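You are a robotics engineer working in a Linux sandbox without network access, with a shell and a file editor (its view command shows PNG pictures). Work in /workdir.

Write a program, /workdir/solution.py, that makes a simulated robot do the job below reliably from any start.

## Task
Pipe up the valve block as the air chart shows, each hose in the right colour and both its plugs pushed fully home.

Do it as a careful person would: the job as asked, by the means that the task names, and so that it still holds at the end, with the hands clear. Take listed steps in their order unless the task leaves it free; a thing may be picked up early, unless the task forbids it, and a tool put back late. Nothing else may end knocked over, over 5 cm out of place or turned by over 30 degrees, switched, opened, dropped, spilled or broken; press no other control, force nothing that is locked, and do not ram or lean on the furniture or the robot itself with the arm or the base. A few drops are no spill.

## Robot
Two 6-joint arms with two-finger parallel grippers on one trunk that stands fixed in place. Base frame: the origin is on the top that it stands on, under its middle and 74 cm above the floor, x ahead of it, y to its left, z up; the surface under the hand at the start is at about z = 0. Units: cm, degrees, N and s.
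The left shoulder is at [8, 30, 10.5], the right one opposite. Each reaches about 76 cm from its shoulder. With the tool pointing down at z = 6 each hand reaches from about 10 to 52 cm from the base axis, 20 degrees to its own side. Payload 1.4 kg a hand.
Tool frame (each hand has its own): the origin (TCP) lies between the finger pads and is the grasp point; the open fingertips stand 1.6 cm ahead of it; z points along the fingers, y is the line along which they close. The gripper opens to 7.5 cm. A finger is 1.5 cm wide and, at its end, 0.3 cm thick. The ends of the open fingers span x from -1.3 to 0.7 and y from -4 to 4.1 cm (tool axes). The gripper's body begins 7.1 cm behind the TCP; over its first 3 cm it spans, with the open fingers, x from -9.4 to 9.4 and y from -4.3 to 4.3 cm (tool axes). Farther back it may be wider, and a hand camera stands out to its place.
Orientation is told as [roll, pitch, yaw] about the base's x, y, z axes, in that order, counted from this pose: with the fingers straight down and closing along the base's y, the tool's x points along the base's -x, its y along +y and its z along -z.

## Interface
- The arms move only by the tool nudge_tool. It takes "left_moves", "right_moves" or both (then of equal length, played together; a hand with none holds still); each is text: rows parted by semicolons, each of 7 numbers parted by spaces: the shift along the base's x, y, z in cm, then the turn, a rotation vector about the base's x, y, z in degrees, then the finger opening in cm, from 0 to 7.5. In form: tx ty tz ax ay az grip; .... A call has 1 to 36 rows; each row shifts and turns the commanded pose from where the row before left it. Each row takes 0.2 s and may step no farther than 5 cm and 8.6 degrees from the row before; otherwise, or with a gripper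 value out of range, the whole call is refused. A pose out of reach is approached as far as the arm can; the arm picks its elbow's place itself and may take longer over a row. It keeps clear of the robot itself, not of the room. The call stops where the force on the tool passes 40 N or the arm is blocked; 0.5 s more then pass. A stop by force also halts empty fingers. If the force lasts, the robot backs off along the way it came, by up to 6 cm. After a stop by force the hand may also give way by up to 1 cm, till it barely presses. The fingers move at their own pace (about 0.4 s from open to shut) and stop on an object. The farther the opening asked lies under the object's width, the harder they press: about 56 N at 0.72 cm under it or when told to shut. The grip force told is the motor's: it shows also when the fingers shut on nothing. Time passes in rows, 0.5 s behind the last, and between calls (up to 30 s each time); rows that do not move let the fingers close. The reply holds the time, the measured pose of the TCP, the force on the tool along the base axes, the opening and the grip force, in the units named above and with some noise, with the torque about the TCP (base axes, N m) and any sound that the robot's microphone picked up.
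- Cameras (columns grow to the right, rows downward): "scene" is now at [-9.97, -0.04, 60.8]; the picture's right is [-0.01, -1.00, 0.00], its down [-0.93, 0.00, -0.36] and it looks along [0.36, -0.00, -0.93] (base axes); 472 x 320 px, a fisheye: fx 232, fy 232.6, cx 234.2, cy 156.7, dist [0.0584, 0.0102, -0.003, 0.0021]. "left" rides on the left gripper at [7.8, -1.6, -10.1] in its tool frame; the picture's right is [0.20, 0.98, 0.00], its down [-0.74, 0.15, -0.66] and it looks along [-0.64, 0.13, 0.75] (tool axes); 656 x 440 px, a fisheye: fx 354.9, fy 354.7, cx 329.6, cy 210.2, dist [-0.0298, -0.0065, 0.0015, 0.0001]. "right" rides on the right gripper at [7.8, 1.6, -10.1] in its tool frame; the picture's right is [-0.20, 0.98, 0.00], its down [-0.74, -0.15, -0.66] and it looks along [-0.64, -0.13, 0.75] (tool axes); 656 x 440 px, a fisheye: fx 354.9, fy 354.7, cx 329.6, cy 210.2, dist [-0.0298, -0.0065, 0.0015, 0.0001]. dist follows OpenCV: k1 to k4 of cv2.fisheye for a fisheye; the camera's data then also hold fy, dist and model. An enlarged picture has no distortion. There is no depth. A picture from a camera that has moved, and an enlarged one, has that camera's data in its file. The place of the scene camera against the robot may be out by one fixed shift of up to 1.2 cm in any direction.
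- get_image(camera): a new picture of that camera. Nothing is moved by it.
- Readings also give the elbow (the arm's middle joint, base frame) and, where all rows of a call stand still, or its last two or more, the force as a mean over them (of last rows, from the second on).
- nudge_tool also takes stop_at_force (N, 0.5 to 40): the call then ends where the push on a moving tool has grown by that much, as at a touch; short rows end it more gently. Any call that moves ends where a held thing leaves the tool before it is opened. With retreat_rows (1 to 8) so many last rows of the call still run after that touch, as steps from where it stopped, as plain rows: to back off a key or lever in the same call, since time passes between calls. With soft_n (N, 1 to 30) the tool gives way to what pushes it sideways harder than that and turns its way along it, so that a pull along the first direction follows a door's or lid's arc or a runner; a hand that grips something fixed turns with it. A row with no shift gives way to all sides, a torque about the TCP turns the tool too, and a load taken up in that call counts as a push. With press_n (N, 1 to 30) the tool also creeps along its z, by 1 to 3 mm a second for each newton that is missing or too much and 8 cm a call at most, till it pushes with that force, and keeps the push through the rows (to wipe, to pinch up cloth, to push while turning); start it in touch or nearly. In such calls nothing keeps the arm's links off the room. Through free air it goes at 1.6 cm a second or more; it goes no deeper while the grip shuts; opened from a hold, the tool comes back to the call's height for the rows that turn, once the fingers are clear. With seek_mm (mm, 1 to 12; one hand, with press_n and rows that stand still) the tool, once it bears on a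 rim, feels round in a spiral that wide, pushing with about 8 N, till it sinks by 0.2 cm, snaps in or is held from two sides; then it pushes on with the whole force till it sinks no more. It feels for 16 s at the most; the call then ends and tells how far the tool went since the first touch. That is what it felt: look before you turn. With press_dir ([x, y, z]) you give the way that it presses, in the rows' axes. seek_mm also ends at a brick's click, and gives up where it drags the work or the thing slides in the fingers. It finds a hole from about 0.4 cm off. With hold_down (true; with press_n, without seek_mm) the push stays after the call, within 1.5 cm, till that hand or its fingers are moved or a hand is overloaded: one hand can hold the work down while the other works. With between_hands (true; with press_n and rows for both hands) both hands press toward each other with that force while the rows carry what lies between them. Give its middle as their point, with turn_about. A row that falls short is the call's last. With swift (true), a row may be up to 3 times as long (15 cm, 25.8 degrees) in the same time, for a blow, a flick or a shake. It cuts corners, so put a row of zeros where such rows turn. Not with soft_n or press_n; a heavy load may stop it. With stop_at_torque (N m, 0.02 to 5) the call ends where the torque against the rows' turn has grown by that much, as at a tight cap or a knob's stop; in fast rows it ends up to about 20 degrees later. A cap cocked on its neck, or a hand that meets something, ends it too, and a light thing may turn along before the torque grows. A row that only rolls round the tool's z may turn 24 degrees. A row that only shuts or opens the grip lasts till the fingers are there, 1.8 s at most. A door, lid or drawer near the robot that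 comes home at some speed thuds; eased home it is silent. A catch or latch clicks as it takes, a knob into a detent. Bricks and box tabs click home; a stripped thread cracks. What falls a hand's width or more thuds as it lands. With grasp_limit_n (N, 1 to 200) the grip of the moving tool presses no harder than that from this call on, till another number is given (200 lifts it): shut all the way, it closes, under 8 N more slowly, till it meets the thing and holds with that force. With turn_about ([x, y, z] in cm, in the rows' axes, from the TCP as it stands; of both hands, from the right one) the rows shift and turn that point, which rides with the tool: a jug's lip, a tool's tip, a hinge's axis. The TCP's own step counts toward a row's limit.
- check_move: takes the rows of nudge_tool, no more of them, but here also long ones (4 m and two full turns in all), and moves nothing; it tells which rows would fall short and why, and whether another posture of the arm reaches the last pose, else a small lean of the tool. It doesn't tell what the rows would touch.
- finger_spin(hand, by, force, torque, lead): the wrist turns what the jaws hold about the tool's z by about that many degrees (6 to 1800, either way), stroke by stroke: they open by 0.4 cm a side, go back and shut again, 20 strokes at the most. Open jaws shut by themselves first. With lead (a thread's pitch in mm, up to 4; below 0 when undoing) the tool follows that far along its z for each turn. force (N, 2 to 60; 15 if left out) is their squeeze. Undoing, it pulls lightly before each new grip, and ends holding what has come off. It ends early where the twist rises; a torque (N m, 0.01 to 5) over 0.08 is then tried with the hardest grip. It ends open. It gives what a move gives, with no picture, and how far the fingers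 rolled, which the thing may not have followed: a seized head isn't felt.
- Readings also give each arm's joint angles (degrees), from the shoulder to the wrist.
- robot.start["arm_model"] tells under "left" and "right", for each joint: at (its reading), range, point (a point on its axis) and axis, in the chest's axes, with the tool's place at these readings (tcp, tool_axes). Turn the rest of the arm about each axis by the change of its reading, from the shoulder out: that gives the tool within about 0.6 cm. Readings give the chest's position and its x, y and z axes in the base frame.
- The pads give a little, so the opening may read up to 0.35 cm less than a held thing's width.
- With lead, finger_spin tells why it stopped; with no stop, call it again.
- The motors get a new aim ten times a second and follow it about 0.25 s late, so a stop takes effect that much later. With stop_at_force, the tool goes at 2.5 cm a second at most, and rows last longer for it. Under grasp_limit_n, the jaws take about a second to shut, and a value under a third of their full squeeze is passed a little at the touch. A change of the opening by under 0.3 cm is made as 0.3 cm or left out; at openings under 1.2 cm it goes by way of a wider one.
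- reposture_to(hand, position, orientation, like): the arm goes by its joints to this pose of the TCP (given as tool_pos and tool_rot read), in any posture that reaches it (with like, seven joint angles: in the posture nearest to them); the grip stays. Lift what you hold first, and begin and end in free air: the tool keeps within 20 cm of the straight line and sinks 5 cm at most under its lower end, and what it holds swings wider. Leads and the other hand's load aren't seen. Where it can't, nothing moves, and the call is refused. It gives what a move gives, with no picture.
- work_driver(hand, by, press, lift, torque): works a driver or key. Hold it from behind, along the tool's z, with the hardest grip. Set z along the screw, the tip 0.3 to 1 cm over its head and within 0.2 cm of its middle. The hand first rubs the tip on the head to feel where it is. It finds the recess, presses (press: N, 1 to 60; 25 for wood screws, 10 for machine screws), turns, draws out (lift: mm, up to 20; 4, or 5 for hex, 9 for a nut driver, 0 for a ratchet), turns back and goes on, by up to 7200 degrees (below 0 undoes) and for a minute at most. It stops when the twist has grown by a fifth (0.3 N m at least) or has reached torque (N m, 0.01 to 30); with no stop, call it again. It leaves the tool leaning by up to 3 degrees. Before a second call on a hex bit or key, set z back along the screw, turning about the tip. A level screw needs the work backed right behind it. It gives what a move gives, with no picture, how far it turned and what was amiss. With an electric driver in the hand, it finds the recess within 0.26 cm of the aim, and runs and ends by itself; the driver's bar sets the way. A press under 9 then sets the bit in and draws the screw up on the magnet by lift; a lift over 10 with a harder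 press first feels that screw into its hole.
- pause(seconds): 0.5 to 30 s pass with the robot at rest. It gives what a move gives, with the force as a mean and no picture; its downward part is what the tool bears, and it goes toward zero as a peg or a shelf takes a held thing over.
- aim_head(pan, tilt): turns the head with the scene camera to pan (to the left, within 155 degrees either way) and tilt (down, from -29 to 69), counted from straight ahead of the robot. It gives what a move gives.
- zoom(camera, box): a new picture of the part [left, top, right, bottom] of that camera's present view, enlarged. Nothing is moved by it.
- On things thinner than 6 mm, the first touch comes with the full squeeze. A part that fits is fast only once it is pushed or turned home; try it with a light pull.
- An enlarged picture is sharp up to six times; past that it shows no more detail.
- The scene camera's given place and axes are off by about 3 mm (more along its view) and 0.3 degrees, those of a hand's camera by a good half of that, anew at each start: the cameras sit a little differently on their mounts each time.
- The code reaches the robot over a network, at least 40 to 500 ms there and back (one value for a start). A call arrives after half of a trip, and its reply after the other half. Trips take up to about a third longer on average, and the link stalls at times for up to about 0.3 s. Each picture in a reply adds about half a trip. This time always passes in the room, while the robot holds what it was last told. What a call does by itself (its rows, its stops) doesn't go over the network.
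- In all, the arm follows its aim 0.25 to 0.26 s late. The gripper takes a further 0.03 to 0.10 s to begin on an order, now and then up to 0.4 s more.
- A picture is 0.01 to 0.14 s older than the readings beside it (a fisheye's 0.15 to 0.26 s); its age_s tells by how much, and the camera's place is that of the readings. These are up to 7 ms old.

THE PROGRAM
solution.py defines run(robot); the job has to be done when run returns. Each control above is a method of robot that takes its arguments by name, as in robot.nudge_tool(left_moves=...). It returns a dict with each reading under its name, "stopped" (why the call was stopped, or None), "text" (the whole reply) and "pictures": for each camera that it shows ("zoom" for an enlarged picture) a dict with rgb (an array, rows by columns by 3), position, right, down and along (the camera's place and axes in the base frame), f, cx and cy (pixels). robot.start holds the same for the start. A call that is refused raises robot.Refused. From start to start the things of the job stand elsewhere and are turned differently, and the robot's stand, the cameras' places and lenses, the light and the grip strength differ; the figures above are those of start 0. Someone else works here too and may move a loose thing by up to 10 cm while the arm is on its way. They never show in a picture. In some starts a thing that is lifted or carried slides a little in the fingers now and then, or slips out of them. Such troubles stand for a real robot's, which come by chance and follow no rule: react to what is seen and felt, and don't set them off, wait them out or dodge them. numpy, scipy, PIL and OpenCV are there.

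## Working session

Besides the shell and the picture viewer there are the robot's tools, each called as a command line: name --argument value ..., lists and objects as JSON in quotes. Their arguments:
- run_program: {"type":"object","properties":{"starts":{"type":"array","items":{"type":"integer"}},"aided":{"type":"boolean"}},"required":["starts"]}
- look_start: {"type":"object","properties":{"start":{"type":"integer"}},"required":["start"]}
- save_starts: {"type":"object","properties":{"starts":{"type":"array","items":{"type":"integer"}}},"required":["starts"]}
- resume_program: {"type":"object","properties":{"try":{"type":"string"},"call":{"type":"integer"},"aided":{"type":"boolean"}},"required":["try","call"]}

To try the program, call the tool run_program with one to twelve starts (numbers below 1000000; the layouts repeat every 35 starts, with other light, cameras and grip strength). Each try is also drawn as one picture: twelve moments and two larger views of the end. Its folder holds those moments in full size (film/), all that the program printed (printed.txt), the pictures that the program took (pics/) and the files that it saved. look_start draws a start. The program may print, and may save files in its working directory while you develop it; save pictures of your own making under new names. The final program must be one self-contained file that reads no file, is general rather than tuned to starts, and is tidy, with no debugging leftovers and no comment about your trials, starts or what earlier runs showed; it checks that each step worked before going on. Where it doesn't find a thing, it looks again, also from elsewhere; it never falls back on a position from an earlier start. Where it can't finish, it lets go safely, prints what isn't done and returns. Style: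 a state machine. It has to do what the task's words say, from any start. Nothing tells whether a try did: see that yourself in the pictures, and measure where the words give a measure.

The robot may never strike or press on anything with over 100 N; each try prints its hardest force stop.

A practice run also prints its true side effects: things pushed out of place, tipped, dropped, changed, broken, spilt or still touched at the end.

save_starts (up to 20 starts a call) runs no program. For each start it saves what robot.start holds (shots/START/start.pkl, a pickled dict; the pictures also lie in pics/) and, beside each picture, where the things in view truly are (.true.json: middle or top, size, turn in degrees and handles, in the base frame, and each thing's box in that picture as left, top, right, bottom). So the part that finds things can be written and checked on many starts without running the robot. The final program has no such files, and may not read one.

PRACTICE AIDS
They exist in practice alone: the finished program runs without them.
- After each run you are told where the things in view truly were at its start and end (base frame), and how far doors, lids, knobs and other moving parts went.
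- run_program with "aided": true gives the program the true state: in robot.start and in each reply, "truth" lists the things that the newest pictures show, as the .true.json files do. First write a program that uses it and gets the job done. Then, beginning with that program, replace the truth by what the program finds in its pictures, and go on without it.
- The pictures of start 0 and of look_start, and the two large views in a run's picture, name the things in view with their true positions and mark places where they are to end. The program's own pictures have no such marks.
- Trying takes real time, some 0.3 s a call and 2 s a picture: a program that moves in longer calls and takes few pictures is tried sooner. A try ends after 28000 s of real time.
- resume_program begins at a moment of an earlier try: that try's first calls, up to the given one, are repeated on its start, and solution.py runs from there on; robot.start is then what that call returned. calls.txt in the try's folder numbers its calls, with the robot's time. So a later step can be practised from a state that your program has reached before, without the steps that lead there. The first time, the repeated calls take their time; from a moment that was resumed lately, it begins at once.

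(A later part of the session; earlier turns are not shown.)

```bash
cat /tmp/replay018.txt | cut -c1-190
```

```text
start18  0 n0 fit 0.8 left blue (30,7) 3 (0, 0) 0.1s   
start18  1 n1 fit 0.2 left blue (26,33) 0 (0, 0) 0.1s   
start18  2 n2 fit 1.0 right orange (30,-8) 5 (0, -14) 0.1s   
start18  3 n3 fit 0.2 right orange (27,-32) 8 (0, 0) 0.1s   
start18  4 n4 fit 0.1 right orange (12,4) 6 (0, 0) 0.1s   
start18  5 n5 shift 7.6 left orange (12,-33) None [ 14.77 -23.08]>[ 22.83 -23.97] [-112.   36.    0.] 0.5s   
start18  6 n5 shift 3.9 left orange (10,-26) None [ 14.3  -17.74]>[ 23.04 -25.15] [-118.   36.    0.] 0.6s   
start18  7 n5 shift 4.0 left orange (10,-24) None [ 13.96 -15.97]>[ 23.04 -25.15] [-115.   36.    0.] 0.7s   
start18  8 n5 shift 3.9 left orange (10,-25) None [ 14.45 -17.66]>[ 23.04 -25.15] [-121.   36.    0.] 0.7s   
start18  9 n5 shift 4.2 left orange (10,-26) None [ 13.52 -20.15]>[ 23.54 -23.37] [-115.   36.    0.] 0.6s   
start18 10 n5 shift 4.2 left orange (11,-26) None [ 13.64 -20.69]>[ 23.54 -23.37] [-114.   36.    0.] 0.6s   
start18 11 n5 shift 4.2 left orange (11,-26) None [ 13.8  -20.44]>[ 23.54 -23.37] [-115.   36.   -0.] 0.6s   
start18 12 n5 shift 4.0 left orange (10,-25) None [ 14.16 -16.8 ]>[ 23.04 -25.15] [-118.   36.   -0.] 0.7s   
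start18 13 n6 shift 4.0 left orange (10,-25) None [ 14.2  -16.84]>[ 23.04 -25.15] [-118.   36.    0.] 1.1s   
start18 14 n6 shift 4.2 left orange (10,-27) None [ 13.74 -21.52]>[ 23.54 -23.37] [-120.   36.   -0.] 0.9s   
start18 15 n6 shift 3.9 left orange (11,-26) None [ 13.55 -21.91]>[ 23.95 -24.5 ] [-114.   36.    0.] 1.0s   
start18 16 n6 shift 4.2 left orange (10,-26) None [ 13.57 -20.4 ]>[ 23.54 -23.37] [-117.   36.    0.] 1.0s   
start18 17 n6 shift 4.0 left orange (10,-25) None [ 14.23 -17.11]>[ 23.04 -25.15] [-120.   36.    0.] 1.1s   
start18 18 n6 shift 4.0 left orange (10,-24) None [ 14.16 -16.56]>[ 23.04 -25.15] [-118.   36.   -0.] 1.1s   
start18 19 n6 shift 3.9 left orange (10,-26) None [ 14.56 -18.08]>[ 23.04 -25.15] [-118.   36.    0.] 1.0s   
start18 20 n6 shift 4.2 left orange (11,-26) None [ 13.75 -20.72]>[ 23.54 -23.37] [-114.   36.    0.] 1.0s   
start18 21 n6 shift 3.9 left orange (10,-25) None [ 14.54 -17.85]>[ 23.04 -25.15] [-120.   36.   -0.] 1.0s   
start18 22 n7 shift 3.4 left blue (27,12) None [22.31  7.18]>[24.05 25.56] [-120.    8.    0.] 1.8s   
start18 23 n7 fit 0.8 left blue (23,23) 1 (0, 0) 0.0s   
start18 24 n8 shift 4.0 left orange (10,-23) None [ 13.88 -15.69]>[ 23.04 -25.15] [-118.   36.   -0.] 1.0s   
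start18 25 n8 fit 0.2 right orange (26,-35) 7 (0, 0) 0.0s   
start18 26 n9 shift 12.1 left white (1,-8) None [10.62  6.85]>[ 21.31 -17.8 ] [-139.   36.    0.] 0.3s   
start18 27 n9 shift 7.3 left white (5,1) None [ 9.7  12.76]>[ 21.84 -23.78] [-120.   36.    0.] 0.7s   
start35  0 n0 fit 0.0 right orange (17,10) 5 (0, 0) 0.1s   
start35  1 n1 fit 1.2 right orange (24,-27) 8 (15, 0) 0.1s   
start35  2 n2 fit 0.1 left blue (31,9) 2 (0, 0) 0.1s   
start35  3 n3 fit 0.2 left blue (29,41) 1 (0, 0) 0.1s   
start35  4 n4 fit 2.1 right orange (33,-27) 7 (15, 14) 0.1s   
start35  5 n5 shift 2.1 left orange (27,11) None [24.19  4.05]>[20.86  5.96] [-114.    8.    0.] 0.7s   unsure-o ; o(27,11) s0.36 d2.6
start35  6 n5 fit 0.1 right orange (21,14) 6 (0, 0) 0.1s   
start35  7 n6 fit 1.0 left white (29,29) 4 (-15, 0) 0.1s   
start35  8 n6 fit 1.0 left white (29,29) 4 (-15, 0) 0.1s   
start35  9 n7 fit 0.2 left blue (20,37) 0 (0, 0) 0.0s   
start35 10 n8 shift 5.2 left white (29,29) None [27.95 19.58]>[25.18 30.69] [-99.   8.   0.] 2.1s   
start35 11 n8 shift 7.4 right white (25,-10) None [27.15 -6.48]>[ 27.17 -29.35] [59. 22. -0.] 1.3s   
start35 12 n8 shift 6.8 right white (19,-9) None [26.19 -8.24]>[20.03 -8.96] [77.  8.  0.] 2.3s   
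start35 13 n8 shift 2.1 right white (18,-20) None [ 16.8  -15.12]>[ 21.81 -31.28] [84.  8.  0.] 2.1s   
start35 14 n8 fit 0.3 right white (23,-37) 9 (0, 0) 0.0s   
start35 15 n9 shift 1.8 left white (31,11) None [28.85  5.15]>[23.57  1.95] [-114.    8.    0.] 0.6s   
start35 16 n9 fit 0.0 right white (19,11) 4 (0, 0) 0.0s   
start38  0 n0 fit 1.0 left blue (32,7) 3 (0, 14) 0.1s   
start38  1 n1 fit 0.4 left blue (25,33) 0 (0, 0) 0.1s   
start38  2 n2 fit 1.7 right orange (31,-9) 5 (0, -14) 0.1s   
start38  3 n3 fit 0.2 right orange (27,-34) 8 (0, 0) 0.1s   
start38  4 n4 fit 0.1 right orange (10,5) 6 (0, 0) 0.1s   
start38  5 n5 shift 7.8 left orange (13,-35) None [ 18.36 -21.92]>[ 22.14 -21.29] [-126.   36.    0.] 0.5s   
start38  6 n5 shift 4.0 left orange (12,-28) None [ 16.64 -19.47]>[ 22.79 -24.83] [-124.   36.    0.] 0.5s   
start38  7 n5 fit 0.2 right orange (26,-35) 7 (0, 0) 0.1s   
start38  8 n6 fit 1.2 left blue (24,29) 1 (-15, 0) 0.0s   
start38  9 n7 fit 2.4 left blue (15,-8) 2 (0, 0) 0.0s   
start38 10 n8 shift 3.3 right white (18,34) None [17.11 24.54]>[21.67 24.69] [85. 36.  0.] 1.7s   
start38 11 n8 fit 1.0 left white (25,31) 4 (-15, 0) 0.0s   
start38 12 n9 shift 9.7 right white (14,-29) None [ 10.43 -11.89]>[ 21.29 -19.3 ] [75.  8.  0.] 1.1s   
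start38 13 n9 shift 5.5 right white (10,-23) None [  7.29 -13.32]>[ 22.34 -27.64] [104.   8.  21.] 0.3s   
start38 14 n9 fit 0.3 right white (25,-29) 9 (0, 0) 0.0s   
start46  0 n0 fit 0.1 left blue (29,9) 2 (0, 0) 0.1s   
start46  1 n1 fit 0.2 left blue (27,38) 1 (0, 0) 0.1s   
start46  2 n2 fit 1.0 right orange (31,0) 5 (0, -14) 0.1s   
start46  3 n3 fit 0.2 right orange (29,-31) 8 (0, 0) 0.1s   
start46  4 n4 fit 0.1 right orange (22,5) 6 (0, 0) 0.1s   
start46  5 n5 shift 4.0 left orange (12,-32) None [ 15.21 -22.66]>[ 23.38 -24.15] [-113.   36.    0.] 0.5s   
start46  6 n5 shift 3.4 right orange (11,-23) None [ 15.76 -14.63]>[ 24.01 -24.65] [49.  8.  0.] 0.7s   
start46  7 n5 shift 4.0 left orange (11,-24) None [ 14.   -19.09]>[ 24.51 -24.68] [-117.   36.    0.] 0.8s   
start46  8 n5 shift 3.9 left orange (11,-25) None [ 14.4  -20.06]>[ 24.51 -24.68] [-120.   36.    0.] 0.7s   
start46  9 n5 shift 3.9 left orange (12,-25) None [ 14.88 -20.12]>[ 24.51 -24.68] [-119.   36.    0.] 0.7s   
start46 10 n5 shift 3.8 left orange (13,-25) None [ 15.28 -20.47]>[ 24.51 -24.68] [-119.   36.    0.] 0.7s   
start46 11 n5 shift 4.0 left orange (11,-23) None [ 14.03 -18.92]>[ 24.51 -24.68] [-120.   36.    0.] 0.8s   
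start46 12 n5 shift 4.0 left orange (11,-23) None [ 14.07 -18.88]>[ 24.51 -24.68] [-120.   36.    0.] 0.8s   
start46 13 n6 shift 3.7 right blue (14,30) None [17.09 22.87]>[25.09 22.48] [112.  36.   0.] 1.2s   
start46 14 n6 shift 3.4 right blue (14,30) None [17.04 22.85]>[25.09 22.48] [108.  36.   0.] 1.2s   
start46 15 n6 shift 3.4 right blue (14,30) None [17.03 22.86]>[25.09 22.48] [108.  36.   0.] 1.2s   
start46 16 n6 shift 3.6 right blue (14,30) None [17.13 22.89]>[25.09 22.48] [111.  36.   0.] 1.2s   
start46 17 n6 shift 3.4 right blue (14,30) None [17.04 22.85]>[25.09 22.48] [108.  36.   0.] 1.2s   
start46 18 n6 shift 3.4 right blue (14,30) None [17.04 22.85]>[25.09 22.48] [108.  36.   0.] 1.1s   
start46 19 n6 shift 3.4 right blue (14,30) None [17.04 22.85]>[25.09 22.48] [108.  36.   0.] 1.2s   
start46 20 n6 shift 3.6 right blue (14,30) None [17.13 22.89]>[25.09 22.48] [111.  36.   0.] 1.2s   
start46 21 n7 fit 0.3 right white (20,-38) 9 (0, 0) 0.0s   
start46 22 n8 shift 3.4 right blue (14,30) None [17.05 22.84]>[25.09 22.48] [108.  36.   0.] 1.4s   
start46 23 n8 shift 3.4 right blue (14,30) None [17.04 22.85]>[25.09 22.48] [108.  36.   0.] 1.4s   
start46 24 n8 shift 3.5 right blue (14,30) None [17.11 22.88]>[25.09 22.48] [109.  36.   0.] 1.3s   
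start46 25 n8 shift 3.4 right blue (14,30) None [17.04 22.85]>[25.09 22.48] [108.  36.   0.] 1.3s   
start46 26 n8 shift 3.5 right orange (11,-23) None [ 16.39 -14.55]>[ 23.49 -24.76] [54.  8.  0.] 1.4s   
start46 27 n8 shift 3.7 right blue (14,30) None [17.09 22.87]>[25.09 22.48] [112.  36.   0.] 1.4s   
start47  0 n0 fit 1.0 right orange (30,-4) 5 (0, -14) 0.1s   
start47  1 n1 fit 0.2 right orange (27,-34) 8 (0, 0) 0.1s   
start47  2 n2 fit 0.2 right orange (20,-46) 7 (0, 0) 0.1s   
start47  3 n3 shift 1.4 left orange (27,5) None [23.47  1.16]>[21.86  3.14] [-127.    8.    0.] 0.8s   
start47  4 n3 shift 7.7 left orange (18,6) None [17.5   1.09]>[21.86  3.14] [-90.   8.   0.] 0.6s   
start47  5 n3 fit 0.1 right orange (20,9) 6 (0, 0) 0.1s   
start47  6 n4 fit 0.0 right white (15,21) 4 (0, 0) 0.1s   
start47  7 n5 fit 0.3 right white (22,-37) 9 (0, 0) 0.1s   
start47  8 n6 fit 2.0 left blue (33,5) 3 (15, 14) 0.1s   
start47  9 n7 fit 0.2 left blue (30,33) 0 (0, 0) 0.0s   
start47 10 n8 fit 0.2 left blue (24,46) 1 (0, 0) 0.0s   
start47 11 n9 shift 1.3 left blue (24,-9) None [21.66 -4.91]>[19.49 -4.44] [-66.   8.   0.] 0.7s   
start47 12 n9 fit 0.1 left blue (16,-9) 2 (0, 0) 0.0s   
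start48  0 n0 fit 2.1 right orange (32,-35) 7 (15, 14) 0.1s   
start48  1 n1 fit 0.1 right orange (30,7) 6 (0, 0) 0.1s   
start48  2 n2 fit 0.0 right white (22,23) 4 (0, 0) 0.1s   
start48  3 n3 fit 0.3 right white (23,-40) 9 (0, 0) 0.1s   
start48  4 n4 fit 0.0 left blue (17,-7) 3 (0, 0) 0.1s   
start48  5 n5 shift 3.6 left blue (17,32) None [18.8  21.64]>[23.11 19.37] [-78.   8.   0.] 0.5s   
start48  6 n5 fit 0.2 left blue (26,34) 0 (0, 0) 0.0s   
start48  7 n6 fit 4.1 left blue (14,-2) 2 (0, 0) 0.0s   
start48  8 n7 shift 4.9 right blue (13,33) None [16.77 23.02]>[22.25 22.95] [114.  36.   0.] 0.4s   
start48  9 n7 shift 3.9 right blue (11,26) None [15.37 18.66]>[22.66 25.32] [123.  36.   0.] 0.6s   
start48 10 n7 fit 0.2 left blue (25,34) 1 (0, 0) 0.0s   
start48 11 n8 fit 0.0 right orange (13,5) 5 (0, 0) 0.0s   
start48 12 n9 shift 8.9 left orange (11,-29) None [ 13.87 -22.14]>[ 23.6  -22.68] [-108.   36.    0.] 0.9s   
start48 13 n9 shift 8.0 left orange (16,-28) None [ 16.85 -22.38]>[ 24.23 -24.99] [-93.  36.  -0.] 1.3s   
start48 14 n9 fit 0.7 right orange (24,-31) 8 (0, 0) 0.0s   
start49  0 n0 fit 0.1 left blue (16,4) 2 (0, 0) 0.1s   
start49  1 n1 fit 0.2 left blue (24,44) 1 (0, 0) 0.1s   
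start49  2 n2 fit 0.1 right orange (29,3) 6 (0, 0) 0.1s   
start49  3 n3 fit 5.3 right orange (27,-28) 7 (15, 0) 0.1s   
start49  4 n4 fit 0.2 left blue (15,47) 0 (0, 0) 0.1s   
start49  5 n5 fit 0.0 left blue (30,8) 3 (0, 0) 0.1s   
start49  6 n6 fit 0.0 left white (28,39) 4 (0, 0) 0.1s   
start49  7 n6 fit 0.0 left white (28,39) 4 (0, 0) 0.1s   
start49  8 n7 fit 3.5 right orange (24,-24) 8 (15, -14) 0.1s   
start49  9 n8 fit 1.0 left white (28,41) 4 (-15, 0) 0.0s   
start49 10 n8 fit 0.0 left white (20,42) 4 (0, 0) 0.0s   
start49 11 n9 shift 15.4 right white (27,-8) None [30.12 -9.6 ]>[ 27.46 -15.9 ] [-12.  36.   0.] 0.3s   w(27,-8) s0.00 d7.6
start49 12 n9 shift 15.3 right white (26,-8) None [30.07 -9.59]>[ 27.46 -15.9 ] [-12.  36.   0.] 0.3s   w(26,-8) s0.00 d7.5
start49 13 n9 shift 16.6 right white (27,-9) None [30.65 -9.71]>[ 27.25 -15.34] [-9. 36.  0.] 0.3s   w(27,-9) s0.00 d8.2
start49 14 n9 shift 15.7 right white (27,-8) None [30.33 -9.61]>[ 27.46 -15.9 ] [-12.  36.   0.] 0.3s   w(27,-8) s0.00 d7.9
start49 15 n9 shift 16.6 right white (27,-9) None [30.64 -9.77]>[ 27.25 -15.34] [-9. 36.  0.] 0.3s   w(27,-9) s0.00 d8.2
start49 16 n9 shift 15.5 right white (27,-8) None [30.18 -9.62]>[ 27.46 -15.9 ] [-12.  36.   0.] 0.3s   w(27,-8) s0.00 d7.6
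start49 17 n9 shift 15.3 right white (27,-8) None [30.1  -9.59]>[ 27.46 -15.9 ] [-10.  36.   0.] 0.3s   w(27,-8) s0.00 d7.6
start49 18 n9 shift 15.7 right white (27,-8) None [30.3 -9.6]>[ 27.46 -15.9 ] [-13.  36.   0.] 0.3s   w(27,-8) s0.00 d7.8
start49 19 n9 shift 15.3 right white (26,-8) None [30.05 -9.61]>[ 27.46 -15.9 ] [-12.  36.   0.] 0.3s   w(26,-8) s0.00 d7.5
start49 20 n9 shift 15.3 right white (26,-8) None [30.1 -9.6]>[ 27.46 -15.9 ] [-12.  36.   0.] 0.3s   w(26,-8) s0.00 d7.6
start49 21 n9 shift 15.2 right white (26,-8) None [30.04 -9.53]>[ 27.46 -15.9 ] [-12.  36.   0.] 0.3s   w(26,-8) s0.00 d7.5
start49 22 n9 shift 15.3 right white (27,-8) None [30.1  -9.59]>[ 27.46 -15.9 ] [-12.  36.   0.] 0.3s   w(27,-8) s0.00 d7.6
start49 23 n9 shift 15.3 right white (26,-8) None [30.06 -9.61]>[ 27.46 -15.9 ] [-12.  36.   0.] 0.3s   w(26,-8) s0.00 d7.5
start49 24 n9 shift 15.4 right white (27,-8) None [30.11 -9.57]>[ 27.46 -15.9 ] [-12.  36.   0.] 0.3s   w(27,-8) s0.00 d7.6
start49 25 n9 shift 15.2 right white (26,-8) None [30.04 -9.53]>[ 27.46 -15.9 ] [-12.  36.   0.] 0.3s   w(26,-8) s0.00 d7.5
start49 26 n9 shift 15.3 right white (27,-8) None [30.1  -9.67]>[ 27.46 -15.9 ] [-10.  36.   0.] 0.3s   w(27,-8) s0.00 d7.6
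start49 27 n9 shift 15.3 right white (26,-8) None [30.05 -9.61]>[ 27.46 -15.9 ] [-12.  36.   0.] 0.3s   w(26,-8) s0.00 d7.5
start51  0 n0 fit 1.0 right orange (31,-4) 5 (0, -14) 0.1s   
start51  1 n1 fit 0.2 right orange (27,-34) 8 (0, 0) 0.1s   
start51  2 n2 fit 0.1 right orange (15,1) 6 (0, 0) 0.1s   
start51  3 n3 shift 6.0 left orange (16,-36) None [ 18.49 -24.43]>[ 22.9  -23.54] [-113.   36.    0.] 0.5s   w(22,-18) s0.00 d1.0
start51  4 n3 fit 0.6 right orange (21,-38) 7 (0, 0) 0.1s   
start51  5 n4 fit 2.1 left blue (33,42) 1 (-15, -14) 0.1s   
start51  6 n4 fit 2.1 left blue (33,42) 1 (-15, -14) 0.1s   
start51  7 n5 fit 0.2 left blue (28,32) 0 (0, 0) 0.0s   
start51  8 n6 fit 0.2 left blue (16,44) 1 (0, 0) 0.1s   
start51  9 n7 shift 1.7 left blue (27,-6) None [24.36 -2.11]>[17.   -3.48] [-48.   8.   0.] 0.7s   
start51 10 n7 fit 0.1 left blue (24,-3) 2 (0, 0) 0.0s   
start51 11 n8 shift 2.7 left white (18,30) None [18.17 20.9 ]>[21.51 32.84] [-87.   8.   0.] 2.1s   
start51 12 n8 fit 0.0 left white (21,42) 4 (0, 0) 0.0s   
start51 13 n9 shift 7.4 left white (16,-31) None [ 12.15 -16.79]>[ 21.91 -22.14] [-90.  36.   0.] 1.1s   
start51 14 n9 shift 6.4 right white (12,-26) None [ 10.23 -15.92]>[ 22.52 -26.33] [100.   8.  21.] 0.4s   
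start51 15 n9 shift 6.4 right white (12,-26) None [ 10.23 -15.92]>[ 22.52 -26.33] [100.   8.  21.] 0.4s   
start51 16 n9 shift 4.8 right white (9,-20) None [  7.73 -14.67]>[ 23.05 -32.31] [105.   8.  21.] 0.3s   
start51 17 n9 shift 3.1 right white (12,-27) None [ 18.77 -22.16]>[ 22.38 -27.55] [94.  8.  0.] 0.4s   
start51 18 n9 shift 4.7 left white (11,-29) None [ 17.28 -23.44]>[ 23.26 -23.98] [-92.  36.   0.] 0.4s   
start51 19 n9 shift 7.9 left white (13,-32) None [ 11.56 -18.05]>[ 21.91 -22.14] [-101.   36.    0.] 0.4s   
start51 20 n9 shift 4.4 left white (11,-29) None [ 16.03 -23.61]>[ 23.47 -25.17] [-99.  36.   0.] 0.4s   
start51 21 n9 shift 4.3 left white (13,-30) None [ 17.06 -23.68]>[ 23.47 -25.17] [-87.  36.   0.] 0.4s   
start51 22 n9 shift 3.3 right white (11,-25) None [ 13.11 -16.49]>[ 22.38 -27.55] [111.   8.   0.] 0.5s   
start51 23 n9 shift 6.0 right white (10,-26) None [ 10.76 -15.17]>[ 22.52 -26.33] [100.   8.  21.] 0.4s   
start51 24 n9 shift 3.1 right white (7,-19) None [ 10.19 -11.94]>[ 22.59 -29.94] [87.  8.  0.] 0.4s   
start51 25 n9 shift 3.1 right white (7,-19) None [ 10.01 -11.98]>[ 22.59 -29.94] [85.  8.  0.] 0.4s   
start51 26 n9 shift 6.0 right white (2,-5) None [ 9.   -2.19]>[ 22.84 -29.92] [51.  8. 21.] 0.5s   
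start51 27 n9 shift 8.9 left white (-4,7) None [9.03 8.77]>[ 22.01 -23.34] [-152.   36.    0.] 0.5s   w(-4,7) s0.00 d0.5
start52  0 n0 fit 0.2 right orange (23,-42) 7 (0, 0) 0.1s   
start52  1 n1 shift 3.1 right orange (34,3) None [29.14  1.23]>[18.08  3.21] [26. 36.  0.] 1.0s   
start52  2 n1 fit 2.8 right orange (25,6) 6 (0, 0) 0.1s   
start52  3 n2 fit 0.0 right orange (13,5) 5 (0, 0) 0.1s   
start52  4 n3 fit 2.3 right orange (21,-32) 8 (0, -14) 0.1s   
start52  5 n4 fit 1.2 left blue (29,44) 0 (-15, 0) 0.1s   
start52  6 n5 fit 1.0 left blue (32,2) 3 (0, 14) 0.0s   
start52  7 n6 fit 0.2 left blue (25,42) 1 (0, 0) 0.1s   
start52  8 n7 shift 1.7 left blue (23,-8) None [21.4 -3.6]>[15.26 -2.03] [-72.   8.   0.] 0.6s   w(21,2) s0.00 d11.6
start52  9 n7 fit 0.1 left blue (12,-5) 2 (0, 0) 0.0s   
start52 10 n8 shift 1.5 left white (22,14) None [21.04  9.17]>[15.04 12.62] [-95.   8.   0.] 1.8s   
start52 11 n8 fit 0.0 right white (14,18) 4 (0, 0) 0.0s   
start52 12 n9 shift 5.2 left white (15,-35) None [ 14.37 -22.69]>[ 21.79 -23.61] [-94.  36.   0.] 0.4s   
start52 13 n9 fit 0.3 right white (25,-33) 9 (0, 0) 0.0s   
start76  0 n0 fit 0.2 right orange (28,-44) 7 (0, 0) 0.1s   
start76  1 n1 shift 3.0 right orange (35,2) None [27.61 -1.51]>[25.41  0.13] [30. 22.  0.] 1.0s   
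start76  2 n1 fit 5.2 right orange (24,13) 6 (0, 0) 0.1s   
start76  3 n2 fit 1.0 left blue (32,3) 3 (0, 14) 0.1s   
start76  4 n3 fit 1.2 left blue (33,35) 0 (0, -14) 0.1s   
start76  5 n4 fit 0.4 right orange (22,8) 5 (0, 0) 0.1s   
start76  6 n5 fit 2.8 right orange (21,-32) 8 (15, 0) 0.1s   
start76  7 n6 fit 0.0 right white (20,19) 4 (0, 0) 0.0s   
start76  8 n7 shift 4.2 left white (17,-36) None [ 15.13 -24.57]>[ 23.1  -24.73] [-80.  36.   0.] 0.4s   
start76  9 n7 shift 4.4 left white (19,-30) None [ 15.59 -21.72]>[ 25.23 -22.74] [-71.  36.   0.] 1.0s   
start76 10 n7 fit 0.3 right white (23,-31) 9 (0, 0) 0.0s   
start76 11 n8 fit 2.3 left blue (27,43) 1 (-15, -14) 0.0s   
start76 12 n8 fit 1.2 left blue (28,43) 1 (-15, 0) 0.0s   
start76 13 n8 fit 0.5 left blue (22,43) 1 (0, 0) 0.0s   
start76 14 n9 shift 14.6 left blue (37,-5) None [30.62  3.38]>[20.66  2.49] [-54.  36.   0.] 0.6s   
start76 15 n9 shift 10.4 right blue (36,-7) None [29.18  2.66]>[21.13  4.2 ] [120.   8.   0.] 0.7s   
start76 16 n9 fit 0.1 left blue (19,-4) 2 (0, 0) 0.0s   
start81  0 n0 fit 0.1 left blue (29,8) 2 (0, 0) 0.1s   
start81  1 n1 fit 0.2 left blue (27,36) 1 (0, 0) 0.1s   
start81  2 n2 fit 1.0 right orange (31,-1) 5 (0, -14) 0.1s   
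start81  3 n3 fit 0.2 right orange (27,-32) 8 (0, 0) 0.1s   
start81  4 n4 fit 0.1 right orange (22,5) 6 (0, 0) 0.1s   
start81  5 n5 shift 4.4 left orange (12,-33) None [ 15.08 -23.13]>[ 22.88 -24.92] [-117.   36.    0.] 0.4s   
start81  6 n5 shift 4.2 left orange (10,-24) None [ 16.12 -16.17]>[ 22.88 -24.92] [-129.   36.    0.] 0.8s   
start81  7 n5 shift 4.2 left orange (12,-25) None [ 15.45 -19.64]>[ 23.6  -24.32] [-120.   36.    0.] 0.7s   
start81  8 n5 shift 4.2 left orange (12,-25) None [ 15.31 -19.7 ]>[ 23.6  -24.32] [-120.   36.    0.] 0.7s   
start81  9 n5 shift 4.3 left orange (11,-24) None [ 14.6  -18.52]>[ 23.6  -24.32] [-120.   36.    0.] 0.8s   
start81 10 n5 shift 4.3 left orange (11,-24) None [ 14.7  -18.21]>[ 23.6  -24.32] [-122.   36.    0.] 0.8s   
start81 11 n5 shift 4.2 left orange (11,-24) None [ 14.99 -19.26]>[ 23.6  -24.32] [-120.   36.    0.] 0.7s   
start81 12 n5 shift 4.2 left orange (11,-23) None [ 17.   -15.09]>[ 22.88 -24.92] [-131.   36.    0.] 0.9s   
start81 13 n6 shift 3.6 right blue (14,30) None [16.26 22.38]>[24.69 21.71] [112.  36.   0.] 1.2s   
start81 14 n6 shift 3.6 right blue (14,30) None [16.23 22.47]>[24.69 21.71] [114.  36.   0.] 1.1s   
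start81 15 n6 shift 3.6 right blue (14,30) None [16.23 22.43]>[24.69 21.71] [112.  36.   0.] 1.1s   
start81 16 n6 shift 3.6 right blue (14,30) None [16.24 22.44]>[24.69 21.71] [114.  36.   0.] 1.2s   
start81 17 n6 shift 3.6 right blue (14,30) None [16.27 22.49]>[24.69 21.71] [112.  36.   0.] 1.1s   
start81 18 n6 shift 3.6 right blue (14,30) None [16.24 22.44]>[24.69 21.71] [114.  36.   0.] 1.1s   
start81 19 n6 shift 3.6 right blue (14,30) None [16.23 22.44]>[24.69 21.71] [112.  36.   0.] 1.1s   
start81 20 n6 shift 3.5 right blue (14,30) None [15.77 23.54]>[25.1  22.83] [109.  36.   0.] 1.2s   
start81 21 n7 fit 0.3 right white (20,-39) 9 (0, 0) 0.0s   
start81 22 n8 shift 3.6 right blue (14,30) None [16.26 22.47]>[24.69 21.71] [112.  36.  -0.] 1.3s   
start81 23 n8 shift 3.6 right blue (14,30) None [16.24 22.44]>[24.69 21.71] [114.  36.   0.] 1.1s   
start81 24 n8 fit 0.2 left blue (24,31) 0 (0, 0) 0.0s   
start81 25 n9 shift 10.5 right orange (27,-33) None [ 25.61 -28.56]>[ 22.81 -30.54] [-71.   8.   0.] 0.6s   
start81 26 n9 shift 5.3 right orange (25,-35) None [ 23.65 -25.2 ]>[14.64  5.69] [-87.   8.   0.] 1.0s   
start81 27 n9 fit 1.2 right orange (23,-34) 7 (15, 0) 0.0s   
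start82  0 n0 fit 1.0 right orange (30,-4) 5 (0, -14) 0.1s   
start82  1 n1 fit 0.2 right orange (28,-34) 8 (0, 0) 0.1s   
start82  2 n2 fit 0.2 right orange (20,-45) 7 (0, 0) 0.1s   
start82  3 n3 shift 1.4 left orange (27,6) None [23.83  2.39]>[21.82  3.83] [-129.    8.    0.] 0.8s   
start82  4 n3 shift 8.0 left orange (18,7) None [17.37  2.27]>[21.82  3.83] [-90.   8.   0.] 0.6s   
start82  5 n3 fit 0.1 right orange (20,10) 6 (0, 0) 0.1s   
start82  6 n4 fit 0.0 right white (15,21) 4 (0, 0) 0.1s   
start82  7 n5 fit 1.3 right white (21,-36) 9 (0, -14) 0.1s   
start82  8 n6 fit 2.0 left blue (33,5) 3 (15, 14) 0.1s   
start82  9 n7 fit 0.2 left blue (29,34) 0 (0, 0) 0.0s   
start82 10 n8 fit 0.2 left blue (24,47) 1 (0, 0) 0.0s   
start82 11 n9 shift 1.4 left blue (23,-8) None [20.96 -3.88]>[18.13 -3.45] [-66.   8.   0.] 0.6s   
start82 12 n9 fit 0.1 left blue (15,-8) 2 (0, 0) 0.0s   
```

run_program --starts '[46,81,49,18,51,47,38,76,84,88,86,73]' --aided true

```text
start 46: the program ran to its end; ended at 1801 s after 1009 calls; force stops 0; side effects: none; picture: runs/019_start46/film.png
truly, at the start (base frame, cm): blue air hose middle [30.9, 27.6, 0.3]; blue hose plug middle [32.9, 46.6, 0.7], turned 173.0 degrees; blue hose plug middle [28.9, 8.7, 0.7], turned -5.0 degrees; blue air hose middle [14.1, 16.8, 0.3]; blue hose plug middle [11.2, -2.0, 0.7], turned -11.0 degrees; orange air hose middle [31.7, -18.9, 0.3]; orange hose plug middle [31.2, 0.1, 0.7], turned -180.0 degrees; orange hose plug middle [32.2, -37.9, 0.7], turned 2.0 degrees; orange air hose middle [16.2, -12.7, 0.5]; orange hose plug middle [22.1, 5.2, 0.7], turned 156.0 degrees; white air hose middle [18.1, -11.5, 0.3]; white hose plug middle [16.2, 12.9, 0.7], turned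 5.0 degrees; white hose plug middle [20.1, -36.0, 0.7], turned 5.0 degrees; blue stock tote middle [32.0, 60.0, 3.8], turned -90.0 degrees; blue stock tote middle [62.0, 60.0, 3.8], turned -90.0 degrees; blue stock tote middle [32.0, -60.0, 3.8], turned -90.0 degrees
truly, at the end (base frame, cm): blue air hose middle [27.0, 12.9, 2.5]; blue hose plug middle [36.8, 18.0, 4.5], turned -89.0 degrees; blue hose plug middle [36.8, 8.0, 4.5], turned -98.0 degrees; blue air hose middle [28.4, 13.8, 3.5]; blue hose plug middle [36.9, 25.0, 4.5], turned -90.0 degrees; blue hose plug middle [36.8, 4.0, 4.5], turned 94.0 degrees; orange air hose middle [27.8, -13.5, 2.7]; orange hose plug middle [36.8, -23.0, 4.5], turned 91.0 degrees; orange air hose middle [27.0, -12.8, 2.6]; orange hose plug middle [36.8, -18.0, 4.5], turned 91.0 degrees; white air hose middle [27.2, -16.8, 3.1]; white hose plug middle [36.8, 0.0, 4.5], turned 92.0 degrees; white hose plug middle [36.8, -33.5, 4.5], turned 91.0 degrees
All hoses are fitted.

start 81: the program ran to its end; ended at 1058 s after 697 calls; force stops 0; side effects: none; picture: runs/019_start81/film.png
truly, at the start (base frame, cm): blue air hose middle [30.9, 27.6, 0.3]; blue hose plug middle [32.9, 46.6, 0.7], turned 173.0 degrees; blue hose plug middle [28.9, 8.7, 0.7], turned -5.0 degrees; blue air hose middle [14.1, 16.8, 0.3]; blue hose plug middle [11.2, -2.0, 0.7], turned -11.0 degrees; orange air hose middle [31.7, -18.9, 0.3]; orange hose plug middle [31.2, 0.1, 0.7], turned -180.0 degrees; orange hose plug middle [32.2, -37.9, 0.7], turned 2.0 degrees; orange air hose middle [16.2, -12.7, 0.5]; orange hose plug middle [22.1, 5.2, 0.7], turned 156.0 degrees; white air hose middle [18.1, -11.5,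 0.3]; white hose plug middle [16.2, 12.9, 0.7], turned 5.0 degrees; white hose plug middle [20.1, -36.0, 0.7], turned 5.0 degrees; blue stock tote middle [32.0, 60.0, 3.8], turned -90.0 degrees; blue stock tote middle [62.0, 60.0, 3.8], turned -90.0 degrees; blue stock tote middle [32.0, -60.0, 3.8], turned -90.0 degrees
truly, at the end (base frame, cm): blue air hose middle [26.9, 13.1, 2.6]; blue hose plug middle [36.8, 18.0, 4.5], turned -90.0 degrees; blue hose plug middle [36.8, 8.0, 4.5], turned -99.0 degrees; blue air hose middle [28.0, 14.4, 3.4]; blue hose plug middle [36.8, 25.0, 4.5], turned -90.0 degrees; blue hose plug middle [36.8, 4.0, 4.5], turned 92.0 degrees; orange air hose middle [27.7, -13.5, 3.0]; orange hose plug middle [36.8, -23.0, 4.5], turned 91.0 degrees; orange air hose middle [26.8, -12.8, 3.0]; orange hose plug middle [36.8, -18.0, 4.5], turned 105.0 degrees; white air hose middle [27.6, -16.8, 2.3]; white hose plug middle [36.8, 0.0, 4.5], turned 90.0 degrees; white hose plug middle [36.8, -33.5, 4.5], turned 90.0 degrees
All hoses are fitted.

start 49: the program ran to its end; ended at 985 s after 514 calls; force stops 0; side effects: none; picture: runs/019_start49/film.png
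truly, at the start (base frame, cm): blue air hose middle [19.2, 22.2, 1.1]; blue hose plug middle [23.3, 40.8, 0.6], turned 168.0 degrees; blue hose plug middle [15.2, 3.6, 0.7], turned -12.0 degrees; blue air hose middle [20.2, 29.0, 0.5]; blue hose plug middle [14.2, 47.1, 0.6], turned -161.0 degrees; blue hose plug middle [27.4, 11.4, 0.7], turned 18.0 degrees; orange air hose middle [21.9, -7.6, 0.4]; orange hose plug middle [16.2, 10.5, 0.6], turned 22.0 degrees; orange hose plug middle [24.6, -26.4, 0.6], turned -176.0 degrees; orange air hose middle [29.0, -16.2, 0.3]; orange hose plug middle [28.5, 2.9, 0.7], turned 172.0 degrees; orange hose plug middle [29.4, -35.2, 0.7], turned 1.0 degrees; white air hose middle [24.3, 14.3, 0.4]; white hose plug middle [27.4, 38.6, 0.7], turned -7.0 degrees; white hose plug middle [21.2, -10.1, 0.7], turned -131.0 degrees; blue stock tote middle [32.0, -50.0, 3.8], turned -90.0 degrees
truly, at the end (base frame, cm): blue air hose middle [26.9, 22.9, 3.4]; blue hose plug middle [36.8, 28.0, 4.5], turned 90.0 degrees; blue hose plug middle [36.8, 18.0, 4.5], turned 90.0 degrees; blue air hose middle [28.1, 24.5, 3.2]; blue hose plug middle [36.8, 14.0, 4.5], turned 90.0 degrees; orange air hose middle [27.6, -4.1, 3.3]; orange hose plug middle [36.8, 6.0, 4.5], turned -90.0 degrees; orange hose plug middle [36.8, -13.0, 4.5], turned -90.0 degrees; orange air hose middle [27.3, -4.2, 3.5]; orange hose plug middle [36.8, 2.0, 4.5], turned -83.0 degrees; orange hose plug middle [36.8, -8.0, 4.5], turned -91.0 degrees; white air hose middle [27.6, -6.4, 2.2]; white hose plug middle [36.8, 10.0, 4.5], turned 89.0 degrees; white hose plug middle [36.8, -23.5, 4.5], turned -91.0 degrees
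All hoses are fitted.

start 18: the program ran to its end; ended at 935 s after 593 calls; force stops 0; side effects: none; picture: runs/019_start18/film.png
truly, at the start (base frame, cm): blue air hose middle [31.2, 25.2, 0.3]; blue hose plug middle [32.4, 44.2, 0.7], turned 175.0 degrees; blue hose plug middle [30.1, 6.1, 0.7], turned -3.0 degrees; blue air hose middle [16.9, 12.8, 0.3]; blue hose plug middle [17.6, 31.9, 0.7], turned 177.0 degrees; blue hose plug middle [16.3, -6.2, 0.7], turned -1.0 degrees; orange air hose middle [31.9, -27.2, 0.3]; orange hose plug middle [30.3, -8.2, 0.7], turned -176.0 degrees; orange hose plug middle [33.6, -46.1, 0.7], turned 6.0 degrees; orange air hose middle [13.3, -15.0, 0.3]; orange hose plug middle [12.9, 4.0, 0.7], turned -180.0 degrees; white air hose middle [17.6, -1.9, 0.3]; white hose plug middle [18.7, 22.6, 0.7], turned -2.0 degrees; white hose plug middle [16.5, -26.4, 0.7], turned -2.0 degrees; blue stock tote middle [32.0, 60.0, 3.8], turned -90.0 degrees; blue stock tote middle [62.0, 60.0, 3.8], turned -90.0 degrees
truly, at the end (base frame, cm): blue air hose middle [28.1, 14.4, 3.0]; blue hose plug middle [36.8, 25.0, 4.5], turned -89.0 degrees; blue hose plug middle [36.8, 4.0, 4.5], turned 104.0 degrees; blue air hose middle [26.8, 13.0, 3.0]; blue hose plug middle [36.8, 18.0, 4.5], turned -90.0 degrees; blue hose plug middle [36.8, 8.0, 4.5], turned 149.0 degrees; orange air hose middle [27.7, -13.4, 2.9]; orange hose plug middle [36.8, -4.0, 4.5], turned 90.0 degrees; orange hose plug middle [36.8, -23.0, 4.5], turned -113.0 degrees; orange air hose middle [26.8, -12.8, 3.0]; orange hose plug middle [36.8, -8.0, 4.5], turned -64.0 degrees; orange hose plug middle [36.8, -18.0, 4.5], turned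 -91.0 degrees; white air hose middle [27.6, -16.8, 2.2]; white hose plug middle [36.8, 0.0, 4.5], turned 90.0 degrees; white hose plug middle [36.8, -33.5, 4.5], turned 96.0 degrees
All hoses are fitted.

start 51: the program ran to its end; ended at 1062 s after 588 calls; force stops 0; side effects: none; picture: runs/019_start51/film.png
truly, at the start (base frame, cm): blue air hose middle [33.7, 23.3, 0.3]; blue hose plug middle [33.1, 42.3, 0.7], turned -179.0 degrees; blue hose plug middle [34.4, 4.3, 0.7], turned 3.0 degrees; blue air hose middle [21.3, 25.3, 0.3]; blue hose plug middle [26.0, 6.8, 0.7], turned 15.0 degrees; orange air hose middle [31.8, -23.1, 0.3]; orange hose plug middle [31.5, -4.0, 0.7], turned 180.0 degrees; orange hose plug middle [32.1, -42.1, 0.7], turned 1.0 degrees; orange air hose middle [16.9, -17.4, 0.3]; orange hose plug middle [15.4, 1.6, 0.7], turned -177.0 degrees; orange hose plug middle [18.4, -36.4, 0.7], turned 5.0 degrees; white air hose middle [19.8, 5.5, 0.3]; white hose plug middle [17.8, 29.9, 0.7], turned 5.0 degrees; white hose plug middle [21.9, -19.0, 0.7], turned 5.0 degrees; blue stock tote middle [32.0, 60.0, 3.8], turned -90.0 degrees; blue stock tote middle [62.0, 60.0, 3.8], turned -90.0 degrees
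truly, at the end (base frame, cm): blue air hose middle [27.1, 13.7, 2.4]; blue air hose middle [28.0, 14.5, 3.4]; orange air hose middle [27.7, -13.5, 3.0]; orange hose plug middle [36.8, -23.0, 4.5], turned 91.0 degrees; orange air hose middle [26.8, -12.8, 3.0]; orange hose plug middle [36.9, -18.0, 4.5], turned -90.0 degrees; white air hose middle [27.4, -16.8, 2.2]; white hose plug middle [36.8, -33.5, 4.5], turned -90.0 degrees
All hoses are fitted.

start 47: the program ran to its end; ended at 846 s after 518 calls; force stops 0; side effects: none; picture: runs/019_start47/film.png
truly, at the start (base frame, cm): blue air hose middle [34.8, 24.3, 0.3]; blue hose plug middle [36.3, 43.3, 0.7], turned 175.0 degrees; blue hose plug middle [33.5, 5.3, 0.7], turned -4.0 degrees; blue air hose middle [25.3, 27.1, 0.3]; blue hose plug middle [24.1, 46.1, 0.7], turned -178.0 degrees; blue hose plug middle [26.6, 8.1, 0.7], turned 4.0 degrees; orange air hose middle [32.3, -22.5, 0.3]; orange hose plug middle [30.5, -3.6, 0.7], turned -176.0 degrees; orange hose plug middle [34.2, -41.5, 0.7], turned 6.0 degrees; orange air hose middle [23.3, -25.7, 0.3]; orange hose plug middle [26.5, -6.9, 0.7], turned 169.0 degrees; orange hose plug middle [20.1, -44.5, 0.7], turned -9.0 degrees; white air hose middle [17.7, -3.3, 0.3]; white hose plug middle [15.2, 21.2, 0.7], turned 7.0 degrees; white hose plug middle [20.3, -27.7, 0.7], turned 6.0 degrees; blue stock tote middle [32.0, 60.0, 3.8], turned -90.0 degrees
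truly, at the end (base frame, cm): blue air hose middle [28.1, 14.4, 3.0]; blue hose plug middle [36.8, 25.0, 4.5], turned 84.0 degrees; blue hose plug middle [36.8, 4.0, 4.5], turned 91.0 degrees; blue air hose middle [26.8, 13.2, 3.1]; blue hose plug middle [36.8, 18.0, 4.5], turned -87.0 degrees; blue hose plug middle [36.8, 8.0, 4.5], turned -90.0 degrees; orange air hose middle [27.8, -13.4, 2.6]; orange hose plug middle [36.8, -4.0, 4.5], turned 89.0 degrees; orange hose plug middle [36.8, -23.0, 4.5], turned -91.0 degrees; orange air hose middle [26.9, -13.0, 2.6]; orange hose plug middle [36.8, -8.0, 4.5], turned -90.0 degrees; orange hose plug middle [36.8, -18.0, 4.5], turned -91.0 degrees; white air hose middle [27.2, -16.8, 3.1]; white hose plug middle [36.8, 0.0, 4.5], turned -77.0 degrees; white hose plug middle [36.8, -33.5, 4.5], turned -90.0 degrees
All hoses are fitted.

start 38: the program ran to its end; ended at 1131 s after 564 calls; force stops 0; side effects: none; picture: runs/019_start38/film.png
truly, at the start (base frame, cm): blue air hose middle [21.4, 12.1, 0.7]; blue hose plug middle [23.1, 30.3, 0.6], turned 7.0 degrees; blue hose plug middle [11.3, -3.0, 0.7], turned 133.0 degrees; blue air hose middle [31.4, 26.6, 0.3]; blue hose plug middle [29.7, 45.6, 0.7], turned -176.0 degrees; blue hose plug middle [33.1, 7.6, 0.7], turned 6.0 degrees; orange air hose middle [33.7, -27.9, 0.3]; orange hose plug middle [32.0, -8.9, 0.7], turned -176.0 degrees; orange hose plug middle [35.5, -46.8, 0.7], turned 6.0 degrees; orange air hose middle [14.4, -13.1, 0.4]; orange hose plug middle [11.0, 5.5, 0.7], turned 18.0 degrees; white air hose middle [17.8, 9.9, 0.3]; white hose plug middle [19.2, 34.2, 0.7], turned -10.0 degrees; white hose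 plug middle [16.6, -14.6, 0.7], turned -9.0 degrees; blue stock tote middle [32.0, 60.0, 3.8], turned -90.0 degrees; blue stock tote middle [62.0, 60.0, 3.8], turned -90.0 degrees
truly, at the end (base frame, cm): blue air hose middle [26.9, 13.1, 3.2]; blue air hose middle [28.1, 14.5, 3.1]; orange air hose middle [27.7, -13.5, 3.0]; orange hose plug middle [36.8, -23.0, 4.5], turned -97.0 degrees; orange air hose middle [26.8, -12.9, 3.1]; orange hose plug middle [36.8, -18.0, 4.5], turned -90.0 degrees; white air hose middle [27.5, -16.7, 2.2]; white hose plug middle [36.8, -33.5, 4.5], turned -93.0 degrees
All hoses are fitted.

start 76: the program ran to its end; ended at 1136 s after 683 calls; force stops 0; side effects: none; picture: runs/019_start76/film.png
truly, at the start (base frame, cm): blue air hose middle [33.0, 21.5, 0.3]; blue hose plug middle [34.3, 40.5, 0.7], turned 1.0 degrees; blue hose plug middle [31.2, 2.6, 0.7], turned 156.0 degrees; blue air hose middle [31.4, 28.5, 0.6]; blue hose plug middle [28.7, 47.4, 0.6], turned -175.0 degrees; blue hose plug middle [35.7, 10.0, 0.7], turned 10.0 degrees; orange air hose middle [21.7, -11.9, 0.3]; orange hose plug middle [22.0, 7.1, 0.7], turned 178.0 degrees; orange hose plug middle [21.4, -30.9, 0.7], turned 0.0 degrees; orange air hose middle [30.1, -24.9, 0.3]; orange hose plug middle [32.7, -6.0, 0.7], turned 171.0 degrees; orange hose plug middle [27.7, -43.8, 0.7], turned -7.0 degrees; white air hose middle [18.1, -6.2, 0.3]; white hose plug middle [19.7, 18.2, 0.7], turned -3.0 degrees; white hose plug middle [16.7, -30.8, 0.7], turned -3.0 degrees; blue stock tote middle [32.0, 60.0, 3.8], turned -90.0 degrees
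truly, at the end (base frame, cm): blue air hose middle [28.4, 14.1, 3.1]; blue hose plug middle [36.8, 25.0, 4.5], turned -83.0 degrees; blue hose plug middle [36.8, 4.0, 4.5], turned 86.0 degrees; blue air hose middle [27.2, 13.6, 2.8]; blue hose plug middle [36.8, 18.0, 4.5], turned 90.0 degrees; blue hose plug middle [36.8, 8.0, 4.5], turned 90.0 degrees; orange air hose middle [27.6, -13.4, 3.5]; orange hose plug middle [36.8, -4.0, 4.5], turned 89.0 degrees; orange hose plug middle [36.8, -23.0, 4.5], turned -90.0 degrees; orange air hose middle [27.0, -12.9, 2.5]; orange hose plug middle [36.8, -8.0, 4.5], turned -89.0 degrees; orange hose plug middle [36.8, -18.0, 4.5], turned -93.0 degrees; white air hose middle [27.6, -17.0, 3.0]; white hose plug middle [36.8, 0.0, 4.5], turned 95.0 degrees; white hose plug middle [36.8, -33.5, 4.5], turned -91.0 degrees
All hoses are fitted.

start 84: the program ran to its end; ended at 1191 s after 614 calls; force stops 0; side effects: none; picture: runs/019_start84/film.png
truly, at the start (base frame, cm): blue air hose middle [19.2, 22.2, 1.1]; blue hose plug middle [23.3, 40.8, 0.6], turned 168.0 degrees; blue hose plug middle [15.2, 3.6, 0.7], turned -12.0 degrees; blue air hose middle [20.2, 29.0, 0.5]; blue hose plug middle [14.2, 47.1, 0.6], turned -161.0 degrees; blue hose plug middle [27.4, 11.4, 0.7], turned 18.0 degrees; orange air hose middle [21.9, -7.6, 0.4]; orange hose plug middle [16.2, 10.5, 0.6], turned 22.0 degrees; orange hose plug middle [24.6, -26.4, 0.6], turned -176.0 degrees; orange air hose middle [29.0, -16.2, 0.3]; orange hose plug middle [28.5, 2.9, 0.7], turned 172.0 degrees; orange hose plug middle [29.4, -35.2, 0.7], turned 1.0 degrees; white air hose middle [24.3, 14.3, 0.4]; white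 hose plug middle [27.4, 38.6, 0.7], turned -7.0 degrees; white hose plug middle [21.2, -10.1, 0.7], turned -131.0 degrees; blue stock tote middle [32.0, -50.0, 3.8], turned -90.0 degrees
truly, at the end (base frame, cm): blue air hose middle [26.9, 22.8, 3.2]; blue hose plug middle [36.8, 28.0, 4.5], turned 90.0 degrees; blue hose plug middle [36.8, 18.0, 4.5], turned 90.0 degrees; blue air hose middle [28.1, 24.1, 4.0]; blue hose plug middle [36.8, 35.0, 4.5], turned 90.0 degrees; blue hose plug middle [36.8, 14.0, 4.5], turned 90.0 degrees; orange air hose middle [27.6, -3.5, 3.3]; orange hose plug middle [36.8, -13.0, 4.5], turned -90.0 degrees; orange air hose middle [27.0, -3.2, 2.4]; orange hose plug middle [36.8, -8.0, 4.5], turned -91.0 degrees; white air hose middle [27.4, -5.9, 2.9]; white hose plug middle [36.8, 10.0, 4.5], turned 42.0 degrees; white hose plug middle [36.8, -23.5, 4.5], turned -91.0 degrees
All hoses are fitted.

start 88: the program ran to its end; ended at 1145 s after 538 calls; force stops 0; side effects: none; picture: runs/019_start88/film.png
truly, at the start (base frame, cm): blue air hose middle [31.2, 25.2, 0.3]; blue hose plug middle [32.4, 44.2, 0.7], turned 175.0 degrees; blue hose plug middle [30.1, 6.1, 0.7], turned -3.0 degrees; blue air hose middle [16.9, 12.8, 0.3]; blue hose plug middle [17.6, 31.9, 0.7], turned 177.0 degrees; blue hose plug middle [16.3, -6.2, 0.7], turned -1.0 degrees; orange air hose middle [31.9, -27.2, 0.3]; orange hose plug middle [30.3, -8.2, 0.7], turned -176.0 degrees; orange hose plug middle [33.6, -46.1, 0.7], turned 6.0 degrees; orange air hose middle [13.3, -15.0, 0.3]; orange hose plug middle [12.9, 4.0, 0.7], turned -180.0 degrees; white air hose middle [17.6, -1.9, 0.3]; white hose plug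 middle [18.7, 22.6, 0.7], turned -2.0 degrees; white hose plug middle [16.5, -26.4, 0.7], turned -2.0 degrees; blue stock tote middle [32.0, 60.0, 3.8], turned -90.0 degrees; blue stock tote middle [62.0, 60.0, 3.8], turned -90.0 degrees
truly, at the end (base frame, cm): blue air hose middle [28.1, 14.4, 3.0]; blue hose plug middle [36.8, 25.0, 4.5], turned -89.0 degrees; blue hose plug middle [36.8, 4.0, 4.5], turned 100.0 degrees; blue air hose middle [26.8, 13.0, 3.0]; blue hose plug middle [36.8, 18.0, 4.5], turned -89.0 degrees; blue hose plug middle [36.8, 8.0, 4.5], turned -103.0 degrees; orange air hose middle [27.8, -13.5, 2.7]; orange hose plug middle [36.8, -4.0, 4.5], turned 90.0 degrees; orange hose plug middle [36.8, -23.0, 4.5], turned 91.0 degrees; orange air hose middle [26.9, -12.7, 2.7]; orange hose plug middle [36.8, -8.0, 4.5], turned -85.0 degrees; orange hose plug middle [36.8, -18.0, 4.5], turned -90.0 degrees; white air hose middle [27.1, -16.8, 3.1]; white hose plug middle [36.8, 0.0, 4.5], turned -89.0 degrees; white hose plug middle [36.8, -33.5, 4.5], turned -91.0 degrees
All hoses are fitted.

start 86: the program ran to its end; ended at 2205 s after 1248 calls; force stops 0; side effects: none; picture: runs/019_start86/film.png
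truly, at the start (base frame, cm): blue air hose middle [33.7, 23.3, 0.3]; blue hose plug middle [33.1, 42.3, 0.7], turned -179.0 degrees; blue hose plug middle [34.4, 4.3, 0.7], turned 3.0 degrees; blue air hose middle [21.3, 25.3, 0.3]; blue hose plug middle [26.0, 6.8, 0.7], turned 15.0 degrees; orange air hose middle [31.8, -23.1, 0.3]; orange hose plug middle [31.5, -4.0, 0.7], turned 180.0 degrees; orange hose plug middle [32.1, -42.1, 0.7], turned 1.0 degrees; orange air hose middle [16.9, -17.4, 0.3]; orange hose plug middle [15.4, 1.6, 0.7], turned -177.0 degrees; orange hose plug middle [18.4, -36.4, 0.7], turned 5.0 degrees; white air hose middle [19.8, 5.5, 0.3]; white hose plug middle [17.8, 29.9, 0.7], turned 5.0 degrees; white hose plug middle [21.9, -19.0, 0.7], turned 5.0 degrees; blue stock tote middle [32.0, 60.0, 3.8], turned -90.0 degrees; blue stock tote middle [62.0, 60.0, 3.8], turned -90.0 degrees
truly, at the end (base frame, cm): blue air hose middle [26.9, 13.2, 3.0]; blue air hose middle [28.0, 14.5, 3.0]; orange air hose middle [27.7, -13.5, 3.0]; orange hose plug middle [36.8, -23.0, 4.5], turned 91.0 degrees; orange air hose middle [26.8, -12.8, 3.1]; orange hose plug middle [36.8, -18.0, 4.5], turned -91.0 degrees; white air hose middle [15.7, 65.1, -3.6]; white hose plug middle [14.6, 44.2, 0.6], turned -1.0 degrees
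Stopping, as too many moves have failed. Not done: white hose.

start 73: the program ran to its end; ended at 1090 s after 596 calls; force stops 0; side effects: none; picture: runs/019_start73/film.png
truly, at the start (base frame, cm): blue air hose middle [21.4, 12.1, 0.7]; blue hose plug middle [23.1, 30.3, 0.6], turned 7.0 degrees; blue hose plug middle [11.3, -3.0, 0.7], turned 133.0 degrees; blue air hose middle [31.4, 26.6, 0.3]; blue hose plug middle [29.7, 45.6, 0.7], turned -176.0 degrees; blue hose plug middle [33.1, 7.6, 0.7], turned 6.0 degrees; orange air hose middle [33.7, -27.9, 0.3]; orange hose plug middle [32.0, -8.9, 0.7], turned -176.0 degrees; orange hose plug middle [35.5, -46.8, 0.7], turned 6.0 degrees; orange air hose middle [14.4, -13.1, 0.4]; orange hose plug middle [11.0, 5.5, 0.7], turned 18.0 degrees; white air hose middle [17.8, 9.9, 0.3]; white hose plug middle [19.2, 34.2, 0.7], turned -10.0 degrees; white hose plug middle [16.6, -14.6, 0.7], turned -9.0 degrees; blue stock tote middle [32.0, 60.0, 3.8], turned -90.0 degrees; blue stock tote middle [62.0, 60.0, 3.8], turned -90.0 degrees
truly, at the end (base frame, cm): blue air hose middle [28.1, 14.5, 3.4]; blue air hose middle [26.9, 13.1, 2.8]; orange air hose middle [27.7, -13.4, 2.9]; orange hose plug middle [36.8, -23.0, 4.5], turned -97.0 degrees; orange air hose middle [26.8, -12.8, 3.0]; orange hose plug middle [36.8, -18.0, 4.5], turned -90.0 degrees; white air hose middle [27.5, -16.8, 2.2]; white hose plug middle [36.9, -33.5, 4.5], turned -90.0 degrees
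All hoses are fitted.
```

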